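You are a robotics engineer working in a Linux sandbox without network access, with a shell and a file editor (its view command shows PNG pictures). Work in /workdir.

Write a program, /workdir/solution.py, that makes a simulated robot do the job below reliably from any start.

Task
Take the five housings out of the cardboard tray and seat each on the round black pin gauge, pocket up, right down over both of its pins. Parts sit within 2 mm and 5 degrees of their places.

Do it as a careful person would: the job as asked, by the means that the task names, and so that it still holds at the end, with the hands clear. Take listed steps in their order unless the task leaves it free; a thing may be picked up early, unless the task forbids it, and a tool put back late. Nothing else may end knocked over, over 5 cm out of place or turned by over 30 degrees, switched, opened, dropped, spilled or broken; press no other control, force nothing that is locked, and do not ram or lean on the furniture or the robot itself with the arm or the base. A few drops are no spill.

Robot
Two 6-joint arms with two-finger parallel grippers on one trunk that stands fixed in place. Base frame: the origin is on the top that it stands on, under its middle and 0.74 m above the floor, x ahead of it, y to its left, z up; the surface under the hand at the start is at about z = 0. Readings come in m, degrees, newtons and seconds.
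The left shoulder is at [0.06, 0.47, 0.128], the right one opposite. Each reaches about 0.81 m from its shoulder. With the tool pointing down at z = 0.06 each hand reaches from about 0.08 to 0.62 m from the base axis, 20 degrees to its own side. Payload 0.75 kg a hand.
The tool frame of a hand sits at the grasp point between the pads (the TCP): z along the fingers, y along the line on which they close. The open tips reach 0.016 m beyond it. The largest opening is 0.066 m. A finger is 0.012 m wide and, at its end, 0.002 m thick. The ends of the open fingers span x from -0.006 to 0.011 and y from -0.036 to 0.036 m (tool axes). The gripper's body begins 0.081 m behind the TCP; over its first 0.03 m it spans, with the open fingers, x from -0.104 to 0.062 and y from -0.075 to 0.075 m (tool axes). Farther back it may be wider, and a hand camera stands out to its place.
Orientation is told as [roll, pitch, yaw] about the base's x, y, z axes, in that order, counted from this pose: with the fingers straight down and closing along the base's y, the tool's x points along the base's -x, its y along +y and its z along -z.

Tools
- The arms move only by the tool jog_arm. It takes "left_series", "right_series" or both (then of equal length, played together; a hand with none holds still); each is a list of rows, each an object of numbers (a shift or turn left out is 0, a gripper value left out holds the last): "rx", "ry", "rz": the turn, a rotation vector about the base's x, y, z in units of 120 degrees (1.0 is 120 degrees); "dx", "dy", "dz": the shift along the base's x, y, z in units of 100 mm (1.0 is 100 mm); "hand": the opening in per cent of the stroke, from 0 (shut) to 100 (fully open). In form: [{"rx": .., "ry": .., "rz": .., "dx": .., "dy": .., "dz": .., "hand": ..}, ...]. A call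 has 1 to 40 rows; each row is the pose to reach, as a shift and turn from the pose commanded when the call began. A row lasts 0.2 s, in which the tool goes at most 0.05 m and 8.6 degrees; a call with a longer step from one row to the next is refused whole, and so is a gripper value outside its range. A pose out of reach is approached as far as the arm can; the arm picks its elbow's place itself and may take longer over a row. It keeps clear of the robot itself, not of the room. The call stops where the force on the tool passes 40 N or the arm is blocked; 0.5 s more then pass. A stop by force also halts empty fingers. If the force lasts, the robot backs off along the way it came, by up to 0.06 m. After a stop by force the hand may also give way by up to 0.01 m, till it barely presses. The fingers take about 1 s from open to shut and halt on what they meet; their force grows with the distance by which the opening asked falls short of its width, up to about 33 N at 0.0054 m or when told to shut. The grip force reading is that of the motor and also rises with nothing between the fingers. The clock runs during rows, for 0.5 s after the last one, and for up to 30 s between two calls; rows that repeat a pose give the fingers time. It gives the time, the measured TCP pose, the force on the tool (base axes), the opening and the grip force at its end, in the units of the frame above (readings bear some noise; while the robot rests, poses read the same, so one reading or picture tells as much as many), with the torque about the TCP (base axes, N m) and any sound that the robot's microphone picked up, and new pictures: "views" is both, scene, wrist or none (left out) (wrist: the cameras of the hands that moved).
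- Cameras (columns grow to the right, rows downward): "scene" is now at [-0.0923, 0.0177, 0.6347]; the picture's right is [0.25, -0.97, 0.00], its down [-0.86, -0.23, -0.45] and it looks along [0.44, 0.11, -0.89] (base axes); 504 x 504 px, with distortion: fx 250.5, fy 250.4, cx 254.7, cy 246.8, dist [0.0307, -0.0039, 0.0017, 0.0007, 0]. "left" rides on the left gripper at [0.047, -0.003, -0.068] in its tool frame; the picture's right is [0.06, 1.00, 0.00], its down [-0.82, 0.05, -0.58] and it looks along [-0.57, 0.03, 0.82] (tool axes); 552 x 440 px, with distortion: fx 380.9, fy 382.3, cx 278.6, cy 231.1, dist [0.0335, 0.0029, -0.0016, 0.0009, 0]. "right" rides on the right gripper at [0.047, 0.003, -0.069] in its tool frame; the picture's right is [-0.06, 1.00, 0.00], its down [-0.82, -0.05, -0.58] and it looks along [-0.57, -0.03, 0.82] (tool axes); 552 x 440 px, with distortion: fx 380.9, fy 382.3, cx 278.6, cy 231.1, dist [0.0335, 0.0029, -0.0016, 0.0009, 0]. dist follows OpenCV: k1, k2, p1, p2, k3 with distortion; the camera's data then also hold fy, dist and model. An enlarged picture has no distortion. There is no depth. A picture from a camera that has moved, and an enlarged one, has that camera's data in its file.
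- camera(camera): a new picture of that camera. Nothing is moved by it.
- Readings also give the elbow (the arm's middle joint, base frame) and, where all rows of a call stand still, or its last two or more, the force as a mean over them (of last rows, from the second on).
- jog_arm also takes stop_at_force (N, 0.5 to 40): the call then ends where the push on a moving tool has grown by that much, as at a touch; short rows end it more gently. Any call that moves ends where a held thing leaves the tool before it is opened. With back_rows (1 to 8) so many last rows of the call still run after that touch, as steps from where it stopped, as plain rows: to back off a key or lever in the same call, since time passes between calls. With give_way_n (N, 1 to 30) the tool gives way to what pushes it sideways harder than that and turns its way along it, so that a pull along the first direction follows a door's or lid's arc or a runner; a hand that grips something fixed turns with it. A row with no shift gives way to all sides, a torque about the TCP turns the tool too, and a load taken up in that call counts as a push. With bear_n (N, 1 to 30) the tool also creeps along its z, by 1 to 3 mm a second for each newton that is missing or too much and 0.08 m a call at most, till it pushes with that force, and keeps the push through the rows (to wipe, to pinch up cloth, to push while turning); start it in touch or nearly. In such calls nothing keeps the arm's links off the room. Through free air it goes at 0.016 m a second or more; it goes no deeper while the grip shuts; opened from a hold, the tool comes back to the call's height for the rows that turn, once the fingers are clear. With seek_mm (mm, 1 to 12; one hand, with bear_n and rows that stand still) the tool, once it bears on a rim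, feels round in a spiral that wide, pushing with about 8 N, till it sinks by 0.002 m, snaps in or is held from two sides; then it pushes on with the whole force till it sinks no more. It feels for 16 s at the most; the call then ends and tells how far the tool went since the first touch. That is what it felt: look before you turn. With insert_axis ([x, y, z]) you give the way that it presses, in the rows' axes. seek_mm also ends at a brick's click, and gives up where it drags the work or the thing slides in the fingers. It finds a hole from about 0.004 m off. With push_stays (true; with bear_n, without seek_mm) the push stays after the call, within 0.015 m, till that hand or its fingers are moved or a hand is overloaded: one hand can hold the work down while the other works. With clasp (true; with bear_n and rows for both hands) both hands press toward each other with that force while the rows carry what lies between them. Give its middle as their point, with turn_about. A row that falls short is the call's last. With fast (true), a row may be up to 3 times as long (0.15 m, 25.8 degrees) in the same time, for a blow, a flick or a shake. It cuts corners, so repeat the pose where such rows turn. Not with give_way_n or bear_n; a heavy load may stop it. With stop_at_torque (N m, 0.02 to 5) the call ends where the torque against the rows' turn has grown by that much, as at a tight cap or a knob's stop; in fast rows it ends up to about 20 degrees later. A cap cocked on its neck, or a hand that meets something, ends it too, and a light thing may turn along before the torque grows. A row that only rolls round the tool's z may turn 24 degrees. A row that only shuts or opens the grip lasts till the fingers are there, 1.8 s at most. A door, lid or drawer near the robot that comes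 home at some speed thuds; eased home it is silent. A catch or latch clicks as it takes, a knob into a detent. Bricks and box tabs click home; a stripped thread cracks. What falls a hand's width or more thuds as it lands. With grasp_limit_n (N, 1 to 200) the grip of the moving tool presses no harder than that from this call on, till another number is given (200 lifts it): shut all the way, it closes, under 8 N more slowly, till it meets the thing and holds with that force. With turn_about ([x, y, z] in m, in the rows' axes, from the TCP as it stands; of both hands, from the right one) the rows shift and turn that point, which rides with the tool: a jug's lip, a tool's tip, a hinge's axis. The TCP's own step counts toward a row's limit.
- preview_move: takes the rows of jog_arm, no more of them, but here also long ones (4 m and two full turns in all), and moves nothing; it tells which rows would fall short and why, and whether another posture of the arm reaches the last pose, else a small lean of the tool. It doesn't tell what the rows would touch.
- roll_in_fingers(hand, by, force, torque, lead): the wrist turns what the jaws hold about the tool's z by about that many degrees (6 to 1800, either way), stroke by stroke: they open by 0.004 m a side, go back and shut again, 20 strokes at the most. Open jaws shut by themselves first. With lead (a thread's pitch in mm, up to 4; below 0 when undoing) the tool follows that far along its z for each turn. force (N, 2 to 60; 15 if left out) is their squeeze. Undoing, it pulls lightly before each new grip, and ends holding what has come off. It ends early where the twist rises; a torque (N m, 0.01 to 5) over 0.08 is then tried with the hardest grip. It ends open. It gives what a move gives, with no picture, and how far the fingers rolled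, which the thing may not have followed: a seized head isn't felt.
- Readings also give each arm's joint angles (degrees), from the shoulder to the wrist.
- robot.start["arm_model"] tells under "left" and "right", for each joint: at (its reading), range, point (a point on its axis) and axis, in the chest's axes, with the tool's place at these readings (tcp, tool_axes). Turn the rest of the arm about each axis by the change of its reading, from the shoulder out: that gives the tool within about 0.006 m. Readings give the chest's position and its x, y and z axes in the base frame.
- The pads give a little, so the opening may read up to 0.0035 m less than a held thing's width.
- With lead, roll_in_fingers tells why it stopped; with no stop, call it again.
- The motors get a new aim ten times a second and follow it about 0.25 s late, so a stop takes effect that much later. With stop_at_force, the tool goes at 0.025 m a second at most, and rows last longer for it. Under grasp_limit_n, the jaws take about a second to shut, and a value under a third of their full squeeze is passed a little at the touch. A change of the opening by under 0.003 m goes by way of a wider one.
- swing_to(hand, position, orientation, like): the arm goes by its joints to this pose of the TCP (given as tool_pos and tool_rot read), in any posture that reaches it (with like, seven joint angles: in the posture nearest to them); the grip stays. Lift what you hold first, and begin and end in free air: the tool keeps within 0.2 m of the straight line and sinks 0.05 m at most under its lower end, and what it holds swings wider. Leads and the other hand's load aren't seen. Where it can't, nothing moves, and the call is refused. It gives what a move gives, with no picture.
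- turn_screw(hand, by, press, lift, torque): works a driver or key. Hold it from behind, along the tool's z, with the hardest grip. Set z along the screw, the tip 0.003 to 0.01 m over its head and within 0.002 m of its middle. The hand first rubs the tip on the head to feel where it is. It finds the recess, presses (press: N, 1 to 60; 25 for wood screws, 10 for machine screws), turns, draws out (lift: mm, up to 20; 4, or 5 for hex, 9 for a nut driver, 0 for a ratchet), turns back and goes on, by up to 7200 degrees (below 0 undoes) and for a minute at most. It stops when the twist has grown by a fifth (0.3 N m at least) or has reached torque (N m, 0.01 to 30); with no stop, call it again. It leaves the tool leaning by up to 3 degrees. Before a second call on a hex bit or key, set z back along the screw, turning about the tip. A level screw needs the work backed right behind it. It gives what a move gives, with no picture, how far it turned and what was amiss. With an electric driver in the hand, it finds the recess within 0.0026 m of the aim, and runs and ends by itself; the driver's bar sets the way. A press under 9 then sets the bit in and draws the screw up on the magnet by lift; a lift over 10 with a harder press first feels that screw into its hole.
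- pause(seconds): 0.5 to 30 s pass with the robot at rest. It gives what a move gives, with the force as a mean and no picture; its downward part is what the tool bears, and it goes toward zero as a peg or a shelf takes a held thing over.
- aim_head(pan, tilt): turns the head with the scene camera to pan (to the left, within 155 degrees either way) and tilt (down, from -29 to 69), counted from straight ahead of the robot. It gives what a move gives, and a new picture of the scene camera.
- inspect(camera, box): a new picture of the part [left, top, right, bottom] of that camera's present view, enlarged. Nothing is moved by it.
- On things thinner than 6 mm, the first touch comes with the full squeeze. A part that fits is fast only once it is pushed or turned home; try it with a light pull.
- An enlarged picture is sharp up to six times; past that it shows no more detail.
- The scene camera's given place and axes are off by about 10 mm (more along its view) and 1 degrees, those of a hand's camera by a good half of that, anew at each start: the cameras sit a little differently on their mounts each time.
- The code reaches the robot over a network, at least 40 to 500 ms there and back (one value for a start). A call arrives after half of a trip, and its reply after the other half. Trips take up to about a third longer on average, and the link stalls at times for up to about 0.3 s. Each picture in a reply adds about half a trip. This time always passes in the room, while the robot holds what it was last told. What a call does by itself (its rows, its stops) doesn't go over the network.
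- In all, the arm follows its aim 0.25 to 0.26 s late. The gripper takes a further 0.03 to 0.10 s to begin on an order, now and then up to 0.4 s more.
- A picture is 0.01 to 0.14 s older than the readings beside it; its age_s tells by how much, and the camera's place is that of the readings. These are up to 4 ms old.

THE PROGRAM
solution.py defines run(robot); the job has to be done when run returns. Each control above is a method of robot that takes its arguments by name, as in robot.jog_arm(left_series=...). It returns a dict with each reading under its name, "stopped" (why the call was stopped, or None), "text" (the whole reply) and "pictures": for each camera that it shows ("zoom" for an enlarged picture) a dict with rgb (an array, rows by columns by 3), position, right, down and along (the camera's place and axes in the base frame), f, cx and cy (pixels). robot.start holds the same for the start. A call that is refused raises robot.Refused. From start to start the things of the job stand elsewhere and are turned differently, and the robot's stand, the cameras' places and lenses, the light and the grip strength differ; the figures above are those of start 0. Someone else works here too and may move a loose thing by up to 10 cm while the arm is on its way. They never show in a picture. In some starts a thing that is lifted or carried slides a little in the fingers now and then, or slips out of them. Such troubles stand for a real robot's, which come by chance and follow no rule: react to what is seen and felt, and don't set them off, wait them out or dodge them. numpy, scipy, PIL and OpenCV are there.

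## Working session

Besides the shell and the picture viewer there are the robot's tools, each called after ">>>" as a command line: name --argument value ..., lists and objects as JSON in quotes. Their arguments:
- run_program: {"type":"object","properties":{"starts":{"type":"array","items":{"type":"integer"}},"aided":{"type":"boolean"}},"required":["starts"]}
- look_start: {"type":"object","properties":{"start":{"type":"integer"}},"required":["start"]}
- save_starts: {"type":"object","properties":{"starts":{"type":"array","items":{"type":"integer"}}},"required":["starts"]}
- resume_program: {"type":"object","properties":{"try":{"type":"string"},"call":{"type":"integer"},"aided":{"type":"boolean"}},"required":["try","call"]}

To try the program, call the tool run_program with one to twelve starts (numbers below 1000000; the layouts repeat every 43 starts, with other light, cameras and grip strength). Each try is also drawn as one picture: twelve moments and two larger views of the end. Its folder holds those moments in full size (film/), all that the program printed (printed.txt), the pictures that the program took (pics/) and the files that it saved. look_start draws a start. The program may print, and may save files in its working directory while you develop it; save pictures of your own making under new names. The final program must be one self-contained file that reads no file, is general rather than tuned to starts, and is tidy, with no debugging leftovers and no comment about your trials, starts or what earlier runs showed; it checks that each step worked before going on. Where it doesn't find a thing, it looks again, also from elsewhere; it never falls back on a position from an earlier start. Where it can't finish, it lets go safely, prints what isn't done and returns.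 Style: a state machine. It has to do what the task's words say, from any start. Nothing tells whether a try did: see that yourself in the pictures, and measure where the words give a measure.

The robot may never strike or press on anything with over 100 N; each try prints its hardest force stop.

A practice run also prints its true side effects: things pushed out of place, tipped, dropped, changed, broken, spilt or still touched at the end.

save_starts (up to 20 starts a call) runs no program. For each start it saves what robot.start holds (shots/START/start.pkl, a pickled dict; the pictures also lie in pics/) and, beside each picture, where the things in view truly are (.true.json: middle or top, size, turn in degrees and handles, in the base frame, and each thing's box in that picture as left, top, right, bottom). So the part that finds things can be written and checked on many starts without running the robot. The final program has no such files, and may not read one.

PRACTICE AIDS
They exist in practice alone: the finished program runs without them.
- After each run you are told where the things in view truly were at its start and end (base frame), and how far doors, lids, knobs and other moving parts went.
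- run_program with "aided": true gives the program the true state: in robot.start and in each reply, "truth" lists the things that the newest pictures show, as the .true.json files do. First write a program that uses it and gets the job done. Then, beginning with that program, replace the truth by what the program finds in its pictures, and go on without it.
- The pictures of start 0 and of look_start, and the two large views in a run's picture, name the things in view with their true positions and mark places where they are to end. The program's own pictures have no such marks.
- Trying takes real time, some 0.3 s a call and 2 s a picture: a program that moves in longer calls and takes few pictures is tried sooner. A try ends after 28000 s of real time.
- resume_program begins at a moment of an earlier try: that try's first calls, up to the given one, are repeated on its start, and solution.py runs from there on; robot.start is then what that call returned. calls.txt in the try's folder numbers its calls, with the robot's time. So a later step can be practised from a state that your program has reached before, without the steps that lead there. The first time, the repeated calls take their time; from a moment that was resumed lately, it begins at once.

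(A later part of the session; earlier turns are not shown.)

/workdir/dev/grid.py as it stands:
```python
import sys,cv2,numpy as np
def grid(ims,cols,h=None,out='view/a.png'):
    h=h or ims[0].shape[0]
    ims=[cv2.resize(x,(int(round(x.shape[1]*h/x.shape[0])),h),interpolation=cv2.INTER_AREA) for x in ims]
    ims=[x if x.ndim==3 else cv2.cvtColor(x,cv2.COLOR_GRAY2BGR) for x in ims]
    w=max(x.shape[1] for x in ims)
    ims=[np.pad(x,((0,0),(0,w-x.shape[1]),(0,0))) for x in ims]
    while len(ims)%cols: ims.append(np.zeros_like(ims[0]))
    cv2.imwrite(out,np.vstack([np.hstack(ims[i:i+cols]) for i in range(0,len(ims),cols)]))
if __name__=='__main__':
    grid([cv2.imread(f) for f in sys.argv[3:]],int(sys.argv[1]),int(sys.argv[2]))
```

```bash
cd /workdir && for s in 1 41; do echo == $s; grep -B9 -A3 "does not show the gauge" runs/015_start$s/diag.txt | cut -c1-230; done; echo; grep -A28 "does not show the gauge" runs/015_start41/diag.txt | tail -24 | cut -c1-230; echo == 31;  grep -B62 "does not go down" runs/015_start31/diag.txt | grep -v "held q0...  vs" | cut -c1-150
```

```text
== 1
[321]     housing q0.84 off [0.2,0.2,0.0,0.2,-0.5,0.0] grip-goal [3.0,12.9,96.3,0.4,0.5,-0.3] F [0.5,1.7,-0.3]
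[321] take t=646
[326]     housing q0.86 off [0.6,-0.1,0.1,0.5,1.0,-0.1] grip-goal [-1.0,1.0,56.1,-0.0,-1.0,0.1] F [2.6,-11.9,3.3]
[330]     housing q0.86 off [0.2,0.4,-0.3,-0.2,0.2,-0.0] grip-goal [-0.2,-0.8,21.1,0.2,0.1,-0.1] F [-1.5,5.5,0.0]
[334]     housing q0.85 off [-0.1,-0.2,0.1,-0.5,-0.2,0.2] grip-goal [-0.2,0.7,-0.5,0.8,0.3,-0.0] F [-3.0,11.0,-1.3]
[338]     held q0.83  vs plan [0.4,0.2,-0.3,-0.1,-0.4,0.3] w 0.0499 z 2.8
[338] carry t=674
[340]     held q0.84  vs plan [0.3,0.2,-0.2,0.1,-0.5,0.5] w 0.0499 z 65.8
[343]     held q0.84  vs plan [0.8,0.2,-0.9,-0.4,0.1,0.3] w 0.0499 z 76.5
[343] TROUBLE carry Trouble('the hand camera does not show the gauge') | truth hous(316,-332,12 y-135.0 t0) hous(149,176,84 y73.0 t2) hous(219,270,27 y-144.0 t0) hous(110,235,27 y0.0 t0) hous(151,292,27 y-72.0 t0) tray(247,-177,26
[343] recover t=690
[343] put_aside t=690
[345] set_down t=702
== 41
[498]     held q0.85  vs plan [-2.1,-0.3,-3.0,1.5,-7.4,-1.7] w 0.0499 z 33.8
[498]     gauge q0.46 off [-3.4,2.7,2.9,-2.9,-2.8,-0.4] held-goal [3.8,-3.4,15.3,2.9,3.0,0.6] F [-1.7,-2.9,-1.7]
[502]     held q0.87  vs plan [-2.0,-0.2,-3.3,1.5,-7.1,-1.5] w 0.0499 z 33.8
[502]     gauge q0.46 off [-5.2,2.7,-14.6,0.2,1.3,-0.3] held-goal [3.9,-2.8,31.3,0.3,-1.6,0.1] F [-2.0,-4.7,-3.3]
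[507]     held q0.87  vs plan [-2.1,-0.3,-3.1,1.3,-7.4,-1.7] w 0.0499 z 34.1
[507]     gauge q0.91 off [1.9,-4.4,9.3,-1.8,2.4,2.3] held-goal [0.9,3.7,10.3,1.7,-2.5,-2.1] F [-2.2,-4.4,-1.3]
[511]     held q0.87  vs plan [-2.1,-0.3,-3.1,1.2,-7.4,-1.8] w 0.0499 z 32.6
[511]     gauge q0.83 off [1.6,1.5,4.1,-2.9,1.8,-0.4] held-goal [-2.7,-1.8,14.8,2.8,-2.1,0.2] F [0.6,1.0,-0.7]
[515]     held q0.85  vs plan [-2.1,-0.3,-3.2,1.2,-7.3,-1.7] w 0.0499 z 32.9
[515] TROUBLE line_up Trouble('the hand camera does not show the gauge') | truth hous(251,-172,50 y-108.0 t15) hous(290,-235,27 y180.0 t0) hous(181,-199,27 y-36.0 t0) hous(249,-292,27 y108.0 t0) hous(182,-270,27 y36.0 t0) tray(250
[515] recover t=974
[515] put_aside t=974
[517] set_down t=986

[527]    truth hous(333,-360,9 y17.0 t0) hous(290,-235,27 y180.0 t0) hous(181,-199,27 y-36.0 t0) hous(249,-292,27 y108.0 t0) hous(182,-270,27 y36.0 t0) tray(250,124,26 y-5.0 t0)
[528]     station q0.84 [0.7,0.1,-0.9,0.0,-0.1,-0.1]
[528]     station q0.85 [0.6,0.4,0.0,0.2,-0.5,-0.1]
[528]     station q0.84 [0.5,0.3,-0.6,0.2,-0.3,-0.0]
[528]     station q0.84 [0.6,-0.1,-0.8,-0.2,0.2,-0.4]
[529]    loose (325.7,-356.1,0.0 y17.0 t0.0) placed [3, 4, 2, 0]
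[529] choose t=1007
[529]    move right (325.7,-356.1,0.0 y17.0 t0.0) diam 10 0 merit 9.9 -> (252.2,-165.7,17.5 y-108.0 t0.0) 1
[529] approach t=1007
[532]     found ['(367.6,-348.6,-7.6 y18.3 t15.2) q0.88']
[532] TROUBLE approach Trouble('the housing is not where it was') | truth hous(333,-360,9 y17.0 t0) hous(290,-235,27 y180.0 t0) hous(181,-199,27 y-36.0 t0) hous(249,-292,27 y108.0 t0) hous(182,-270,27 y36.0 t0) tray(250,124,26 y-5
[532] recover t=1014
[532] survey t=1014
[534]    truth hous(333,-360,9 y17.0 t0) hous(290,-235,27 y180.0 t0) hous(181,-199,27 y-36.0 t0) hous(249,-292,27 y108.0 t0) hous(182,-270,27 y36.0 t0) tray(250,124,26 y-5.0 t0)
[535]     station q0.84 [0.7,0.1,-0.9,0.0,-0.1,-0.1]
[535]     station q0.85 [0.6,0.4,-0.1,0.1,-0.5,-0.1]
[535]     station q0.84 [0.5,0.3,-0.7,0.2,-0.3,-0.0]
[535]     station q0.84 [0.6,-0.0,-0.7,-0.1,0.2,-0.4]
[536]    loose (325.7,-356.1,0.0 y17.0 t0.0) placed [3, 4, 2, 0]
[536] choose t=1018
[536]    move right (325.7,-356.1,0.0 y17.0 t0.0) diam 10 0 merit 9.9 -> (252.2,-165.7,17.5 y-108.0 t0.0) 1
[536] approach t=1018
[538]     found ['(367.6,-348.3,-7.5 y18.3 t15.5) q0.87']
[538] TROUBLE approach Trouble('the housing is not where it was') | truth hous(333,-360,9 y17.0 t0) hous(290,-235,27 y180.0 t0) hous(181,-199,27 y-36.0 t0) hous(249,-292,27 y108.0 t0) hous(182,-270,27 y36.0 t0) tray(250,124,26 y-5
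== 31
[496]     held q0.84 CHANGE [0.8,0.0,0.2,0.1,2.3,2.0] vs plan [0.6,-0.2,-1.3,0.0,2.1,2.0] w 0.0502 z 74.2
[496]     gauge q0.97 off [1.1,-4.0,1.5,-1.1,-0.8,-0.3] held-goal [0.5,4.2,56.3,3.4,0.2,-1.8] F [4.3,5.6,0.6]
[496] line_up t=958
[501]     gauge q0.95 off [0.2,0.2,-0.4,0.1,0.0,-0.1] held-goal [0.1,-0.0,28.2,0.1,-0.0,0.0] F [1.7,0.6,-1.6]
[505]     gauge q0.96 off [0.2,0.2,-0.2,0.0,-0.2,0.1] held-goal [-0.0,0.2,15.9,0.2,0.1,-0.1] F [-2.9,-2.7,-3.2]
[505] lower t=974
[507]     gauge q0.98 off [-0.0,-0.3,0.1,-0.2,-0.1,0.1] held-goal [0.5,0.4,11.3,0.0,0.5,-0.2] F [-1.4,-0.9,0.0]
[509]     held q0.89 CHANGE [-0.5,0.0,-0.2,0.1,-2.6,0.2] vs plan [0.1,-0.1,-1.4,-0.0,-0.6,2.1] w 0.0502 z 22.0
[509]     gauge q0.99 off [0.1,0.3,-0.5,0.1,-0.2,0.0] held-goal [0.6,-0.2,4.8,-2.3,1.2,-0.3] F [-2.9,-3.0,-2.5]
[511]     gauge q0.99 off [0.1,0.0,-2.4,1.4,-1.4,0.4] held-goal [1.1,-0.0,0.6,-1.4,0.9,-0.7] F [-3.4,-3.7,0.4]
[513]     held q0.89 CHANGE [-0.5,-0.1,-0.4,0.5,-2.8,0.3] vs plan [-0.4,-0.2,-1.9,0.4,-3.4,2.5] w 0.0496 z 17.8
[513]     gauge q0.98 off [-0.1,0.1,-0.6,0.2,0.3,-0.3] held-goal [1.0,0.0,0.7,-2.3,0.6,-0.4] F [1.2,1.7,9.6]
[514] line_up t=991
[518]     gauge q0.99 off [-0.7,-0.9,0.5,0.1,1.0,-0.4] held-goal [0.1,1.0,28.0,-0.7,-1.3,0.4] F [-2.4,-3.9,-3.9]
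[523]     gauge q0.99 off [-0.1,0.7,1.5,-1.6,-0.3,0.2] held-goal [0.9,-1.1,16.7,1.5,0.5,-0.4] F [0.3,0.4,-0.5]
[527]     gauge q0.99 off [0.1,-0.2,0.5,-0.2,0.7,-0.1] held-goal [-1.2,0.3,15.9,0.6,-0.9,0.2] F [-2.3,-3.8,-3.2]
[531]     gauge q0.98 off [-0.4,-0.2,-0.1,-0.0,0.1,-0.1] held-goal [-0.6,0.2,16.0,-0.4,-0.2,0.2] F [-3.9,-2.9,-2.3]
[531] lower t=1019
[533]     gauge q0.99 off [0.3,0.2,-1.4,0.9,-0.7,0.2] held-goal [0.6,0.6,10.9,-1.5,0.5,-0.3] F [-4.1,-4.4,-2.0]
[535]     gauge q0.99 off [0.2,0.1,-1.1,0.4,-0.5,0.1] held-goal [1.2,-0.2,6.3,-1.4,-0.4,-0.2] F [-0.7,-0.1,0.2]
[537]     held q0.86 CHANGE [-0.3,-0.1,-0.3,0.8,-1.8,0.2] vs plan [-0.8,-0.3,-2.4,1.1,-6.0,2.7] w 0.05 z 17.5
[537]     gauge q0.99 off [0.3,0.3,-0.7,0.3,-0.2,0.1] held-goal [1.0,0.0,0.3,-1.7,1.3,-0.5] F [2.0,2.5,4.4]
[539]     held q0.85 CHANGE [-0.1,0.0,-0.2,0.0,-1.3,0.3] vs plan [-0.8,-0.3,-2.6,1.1,-7.2,3.0] w 0.05 z 18.5
[539]     gauge q0.99 off [-0.3,0.0,0.9,-0.9,0.4,-0.1] held-goal [1.0,0.2,1.3,0.3,-0.6,-0.2] F [-2.7,-2.6,4.9]
[540] line_up t=1035
[544]     gauge q0.98 off [-0.5,-0.2,1.3,-0.6,0.5,-0.1] held-goal [0.3,0.5,28.2,1.1,-1.1,0.1] F [-0.8,-1.4,-2.9]
[549]     gauge q0.98 off [0.3,-0.2,-0.3,0.5,0.5,-0.0] held-goal [-0.5,-0.5,16.1,-1.0,-0.3,0.3] F [-1.4,-1.3,-3.1]
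[549] lower t=1049
[551]     gauge q0.98 off [-0.3,0.2,-0.5,0.1,-0.5,0.1] held-goal [0.6,-0.7,10.5,-1.4,0.3,-0.1] F [1.4,-0.1,-0.4]
[553]     gauge q0.99 off [0.2,-0.0,-0.0,-0.3,0.1,-0.1] held-goal [0.3,0.1,5.5,0.0,-0.3,0.1] F [-0.2,-0.4,-1.5]
[555]     gauge q0.99 off [0.1,0.3,-0.6,0.5,-0.6,0.1] held-goal [0.7,0.1,0.7,-0.7,0.6,-0.2] F [-1.6,-1.3,-0.1]
[557]     gauge q0.99 off [0.1,0.1,-0.1,-0.1,0.1,-0.1] held-goal [0.8,0.3,1.2,0.1,-0.5,0.0] F [-2.0,-2.0,9.7]
[558] line_up t=1066
[562]     gauge q0.98 off [-0.7,-0.5,1.5,-0.6,0.3,0.1] held-goal [0.1,0.7,27.6,1.0,-0.1,-0.2] F [0.6,1.3,-1.3]
[567]     gauge q0.98 off [0.2,0.0,0.4,-0.1,0.7,-0.2] held-goal [-0.1,-0.7,16.1,-0.1,-0.6,0.3] F [0.4,1.0,-0.6]
[567] lower t=1080
[569]     gauge q0.99 off [0.1,0.1,-0.4,0.2,-0.3,0.1] held-goal [-0.2,-0.1,9.9,-0.6,0.2,-0.3] F [-0.2,-1.2,-0.2]
[571]     gauge q0.99 off [0.2,0.0,-1.0,0.4,-0.5,0.0] held-goal [0.8,0.1,5.9,-1.2,0.5,-0.1] F [-0.2,0.1,0.0]
[573]     gauge q0.99 off [-0.0,-0.1,-0.6,0.3,-0.3,0.0] held-goal [0.6,0.2,1.2,0.1,-0.3,0.1] F [-1.7,-2.4,2.5]
[575]     gauge q0.99 off [0.1,-0.0,-0.5,0.4,-0.0,0.0] held-goal [0.7,0.3,1.3,-0.2,-0.5,0.2] F [-5.0,-6.0,6.2]
[575] TROUBLE lower Trouble('the housing does not go down over the pins') | truth hous(348,-178,27 y-107.0 t2) hous(390,-235,27 y-180.0 t0) hous(282,-
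```

```bash
cd /workdir && python3 dev/grid.py 3 440 runs/015_start1/ov/0343.jpg runs/015_start41/ov/0498.jpg runs/015_start41/ov/0507.jpg runs/015_start31/ov/0496.jpg runs/015_start31/ov/0511.jpg runs/015_start41/ov/0515.jpg; for f in runs/015_*/diag.txt; do grep -B4 -A8 "left the tool" $f | grep "carry t\|move\|held q\|TROUBLE\|loose" | sed 's/Trouble(.*truth//' | cut -c1-190; done | grep -A2 -B1 TROUBLE | head -60; grep -h "CHANGE" runs/015_*/diag.txt | awk '{print $5}' | tr -d '[]' | awk -F, '{m=0; for(i=1;i<=6;i++){a=$i<0?-$i:$i; if(a>m)m=a}; if(m>3.5)print}' | tr '\n' ' '
```

```text
[116] carry t=243
[117] TROUBLE carry  hous(327,459,12 y-140.0 t0) hous(373,341,12 y-130.0 t0) hous(295,308,12 y55.0 t0) hous(337,160,12 y-7.0 t0) hous(282,-170,27 y36.0 t0) tray(325,284,26 y-15.0 t0)
[125]    loose (284.2,298.2,3.0 y55.0 t0.0) (324.0,158.8,3.0 y-6.5 t0.0) (371.5,344.4,3.0 y-129.9 t0.0) (325.5,460.4,3.0 y-139.7 t0.0) placed [3]
[125]    move left (324.0,158.8,3.0 y-6.5 t0.0) diam -45 0 merit 12.0 -> (180.0,-10.0,0.0 y75.0 t0.0) None
--
[195] carry t=420
[196] TROUBLE carry  hous(327,459,12 y-140.0 t0) hous(373,341,12 y-130.0 t0) hous(295,308,12 y55.0 t0) hous(186,-10,9 y97.0 t0) hous(282,-170,27 y36.0 t0) tray(325,284,26 y-15.0 t0)
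[205]    loose (284.1,298.2,3.0 y54.9 t0.0) (371.5,344.4,3.0 y-129.9 t0.0) (325.5,460.5,3.0 y-139.7 t0.0) (184.5,-20.0,0.0 y97.8 t0.0) placed [3]
[205]    move right (184.5,-20.0,0.0 y97.8 t0.0) diam 0 0 merit 11.8 -> (349.3,-198.9,17.5 y108.5 t0.0) 4
--
[435] carry t=933
[436] TROUBLE carry  hous(329,455,12 y-142.0 t0) hous(390,-135,27 y180.0 t0) hous(281,-100,27 y-36.0 t0) hous(349,-192,27 y108.0 t0) hous(282,-170,27 y36.0 t0) tray(325,284,26 y-15.0 t0)
[442]    loose (328.2,455.6,3.0 y-141.9 t0.0) placed [3, 4, 2, 0]
[462]     held q0.87  vs plan [-0.2,-0.4,-0.1,0.3,0.5,0.3] w 0.0037 z 2.5
[462] carry t=983
[463] TROUBLE carry  hous(333,448,12 y-151.0 t0) hous(390,-135,27 y180.0 t0) hous(281,-100,27 y-36.0 t0) hous(349,-192,27 y108.0 t0) hous(282,-170,27 y36.0 t0) tray(325,284,26 y-15.0 t0)
[469]    loose (332.4,448.2,3.0 y-150.2 t0.0) placed [3, 4, 2, 0]
[181]     held q0.88  vs plan [0.2,-0.2,0.3,0.2,0.4,0.3] w 0.05 z 3.0
[181] carry t=359
[182] TROUBLE carry  hous(316,-333,12 y-135.0 t0) hous(229,-250,12 y76.0 t0) hous(290,-181,12 y-100.0 t0) hous(110,235,27 y0.0 t0) hous(151,292,27 y-72.0 t0) tray(246,-178,26 y-169.0 t0)
[190]    loose (315.1,-320.0,3.0 y-134.5 t0.0) (220.2,-252.2,3.0 y76.7 t0.0) (284.1,-167.1,3.0 y-100.0 t0.0) placed [1, 2]
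[190]    move right (284.1,-167.1,3.0 y-100.0 t0.0) diam 135 0 merit 11.8 -> (190.0,-30.0,3.0 y-75.0 t0.0) None
--
[198] carry t=353
[199] TROUBLE carry  hous(291,319,12 y-70.0 t0) hous(392,242,12 y-49.0 t0) hous(140,148,9 y33.0 t0) hous(348,-292,27 y108.0 t0) hous(282,-270,27 y36.0 t0) tray(340,145,26 y0.0 t0)
[207]    loose (284.6,315.1,3.0 y-69.8 t0.0) (383.4,237.2,3.0 y-49.3 t0.0) (131.5,132.8,0.0 y33.2 t0.0) placed [3, 4]
[207]    move left (131.5,132.8,0.0 y33.2 t0.0) diam 225 0 merit 11.8 -> (150.0,-20.0,0.0 y75.0 t0.0) None
--
[262] carry t=527
[263] TROUBLE carry  hous(325,396,12 y73.0 t0) hous(356,276,12 y-115.0 t0) hous(96,-24,9 y12.0 t0) hous(232,-220,27 y36.0 t0) hous(299,-242,27 y108.0 t0) tray(324,209,26 y0.0 t0)
[271]    loose (354.0,284.5,3.0 y-114.7 t0.0) (317.9,388.6,3.0 y72.6 t0.0) (84.9,-22.6,0.0 y12.0 t0.0) placed [3, 4]
[271]    move right (84.9,-22.6,0.0 y12.0 t0.0) diam -30 15 merit 5.8 -> (340.0,-360.0,0.0 y15.0 t0.0) None
--
[464] carry t=892
[465] TROUBLE carry  hous(152,-44,9 y50.0 t0) hous(390,-235,27 y-180.0 t0) hous(282,-270,27 y36.0 t0) hous(348,-292,27 y108.0 t0) hous(282,-200,27 y-36.0 t0) tray(355,143,26 y2.0 t0)
[472]    loose (148.1,-46.5,0.0 y50.6 t0.0) placed [3, 4, 2, 0]
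[164]     held q0.84 CHANGE [0.0,-0.2,-0.4,1.1,0.8,0.3] vs plan [-0.0,-0.2,0.7,0.7,1.3,0.2] w 0.0501 z 3.5
[164] carry t=304
[165] TROUBLE carry  hous(240,274,12 y-25.0 t0) hous(304,170,12 y-19.0 t0) hous(195,105,12 y-163.0 t0) hous(287,34,12 y72.0 t0) hous(182,-270,27 y36.0 t0) tray(250,125,26 y-5.0 t0)
[173]    loose (285.0,30.0,3.0 y72.3 t0.0) (296.9,174.5,3.0 y-19.4 t0.0) (203.7,109.8,3.0 y-163.2 t0.0) (233.9,278.4,3.0 y-24.7 t0.0) placed [3]
[173]    move right (285.0,30.0,3.0 y72.3 t0.0) diam 10 0 merit 2.4 -> (252.2,-294.3,17.5 y108.0 t0.0) 4
2.3,0.1,4.4,-1.1,1.2,0.7 -7.5,-0.2,2.9,0.9,-1.9,2.3 2.4,0.2,6.8,-0.1,7.2,-4.6 1.5,0.1,1.0,-0.1,3.6,-4.0 1.4,0.7,3.8,-2.9,5.7,-0.4 0.9,0.2,3.4,-0.9,7.0,-0.0 0.1,0.1,0.5,0.5,1.1,-3.6 1.7,0.1,1.0,-0.0,4.3,4.9 -0.7,0.0,-0.2,0.1,-3.8,0.2 1.0,0.2,0.7,0.1,5.9,-2.6 1.8,0.1,1.0,-0.6,4.2,-2.0 
```

View /workdir/view/a.png

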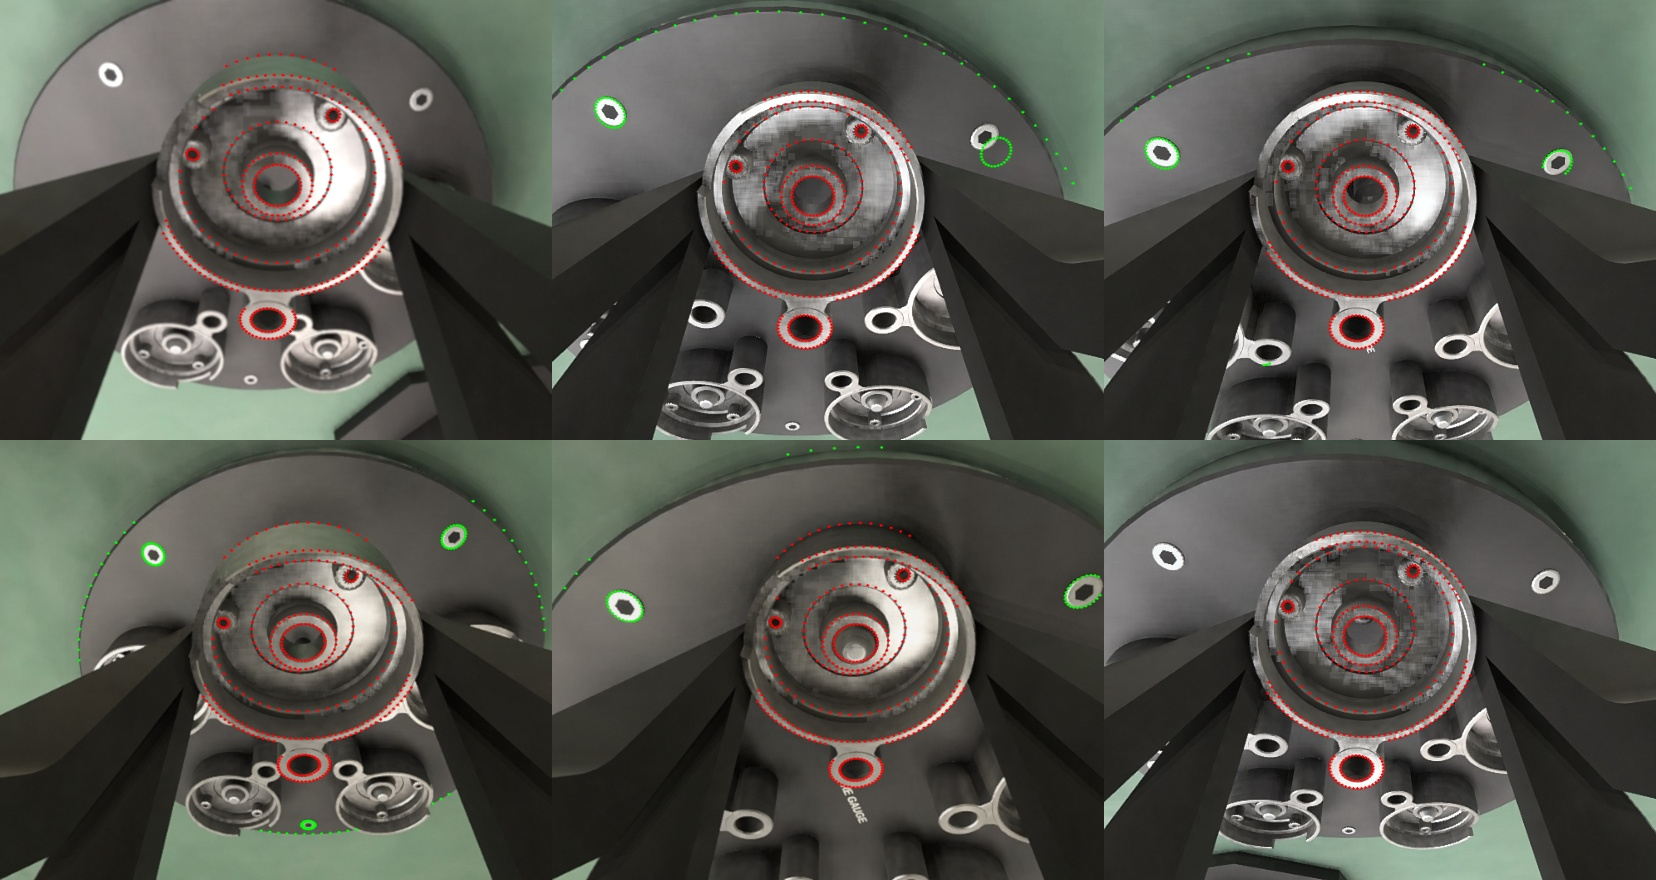

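```bash
cd /workdir && wc -l src/*.py && cat build.sh && cat src/a_geometry.py
```

```text
  121 src/a_geometry.py
  474 src/b_vision.py
  216 src/c_arm.py
  143 src/d_bench.py
  115 src/e_plan.py
  421 src/f_job.py
 1490 total
#!/bin/bash
# usage: build.sh [dev tail files...]
cd /workdir; cat src/*.py "$@" > solution.py; cat src/*.py > dev/lib.py
"""Seat five housings on the pin gauge.

The head camera surveys the bench. A housing that the gauge's arm cannot take across its
diameter is first carried, pinched by its rim, to a free spot. Every grip and every seating
is guided by the hand camera, which measures the parts against models of their edges.
All lengths are in metres and all poses are 4 x 4 matrices.
"""
import itertools
from dataclasses import dataclass

import cv2
import numpy as np
from scipy import ndimage
from scipy.spatial.transform import Rotation

COUNT = 5
DEG = np.pi / 180

# Housing. Origin: on the bore's axis at the underside; x points to the ear.
BODY_RADIUS, POCKET_RADIUS, STEP_RADIUS = 0.0253, 0.02345, 0.0212
HOUSING_HEIGHT, STEP_HEIGHT = 0.017, 0.0093
EAR_OFFSET, EAR_RADIUS = 0.0338, 0.0071
NOTCH = (205, 266)
SCREW_HOLES = [(-0.01681, 0.00986, 0.0091), (-0.00653, -0.01819, 0.0091)]

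# Gauge. Origin: the middle of the plate's top; x points to one of the stations.
PLATE_RADIUS, PLATE_HEIGHT = 0.1052, 0.0175
STATION_RADIUS, SCREW_RADIUS = 0.06765, 0.0934
BORE_PIN_HEIGHT, EAR_PIN_HEIGHT = 0.0119, 0.009

# Tray. Origin: the middle of its underside; y runs along it.
TRAY_OUTER, TRAY_INNER = np.array([0.1013, 0.2297]), np.array([0.0994, 0.2174])
TRAY_HEIGHT, TRAY_FLOOR = 0.05, 0.003

# Gripper. The grip frame has the tool's axes and lies midway between the fingertips.
TIP_IN_TOOL = np.array([0.0036, 0.0, 0.016])
STROKE = 0.066
POINTING_DOWN = np.diag([-1.0, 1.0, -1.0, 1.0])


# ---------------------------------------------------------------- poses

def frame(position=(0, 0, 0), turn=(0, 0, 0)):
    """The pose with this position and rotation vector."""
    pose = np.eye(4)
    pose[:3, :3] = cv2.Rodrigues(np.asarray(turn, float))[0]
    pose[:3, 3] = position
    return pose


def level_frame(position, yaw):
    return frame(position, (0, 0, yaw))


def frame_from_axes(axes, position):
    left, _, right = np.linalg.svd(np.asarray(axes, float).T)
    pose = frame(position)
    pose[:3, :3] = left @ right
    return pose


def inverse(pose):
    return np.linalg.inv(pose)


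def place(pose, points):
    return np.asarray(points, float) @ pose[:3, :3].T + pose[:3, 3]


def turn_of(pose):
    return Rotation.from_matrix(pose[:3, :3]).as_rotvec()


def yaw_of(pose):
    return np.arctan2(pose[1, 0] - pose[0, 1], pose[0, 0] + pose[1, 1])


def tilt_of(pose):
    return np.arccos(np.clip(pose[2, 2], -1, 1))


def difference(goal, pose):
    """Shift and rotation vector, in the outer axes, that take pose to goal."""
    return np.r_[goal[:3, 3] - pose[:3, 3], turn_of(goal @ inverse(pose))]


def moved(pose, shift=(0, 0, 0), turn=(0, 0, 0)):
    """The pose shifted, and turned about its own origin, in the outer axes."""
    result = frame(turn=turn) @ pose
    result[:3, 3] = pose[:3, 3] + shift
    return result


def raised(pose, height):
    return moved(pose, (0, 0, height))


def wrap(angle):
    return (angle + np.pi) % (2 * np.pi) - np.pi


def spacing(first, second):
    """Horizontal distance between two poses."""
    return np.linalg.norm(first[:2, 3] - second[:2, 3])


def station(number):
    """A seated housing's pose in the gauge's frame."""
    return level_frame((0, 0, 0), number * 2 * np.pi / COUNT) @ level_frame((STATION_RADIUS, 0, 0), np.pi)


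def span(reach, step):
    """Values a step apart about zero, within reach of it."""
    count = int(reach / step + 1e-6)
    return np.arange(-count, count + 1) * step


def grid(*axes):
    return np.stack(np.meshgrid(*axes, indexing="ij"), -1).reshape(-1, len(axes))
```

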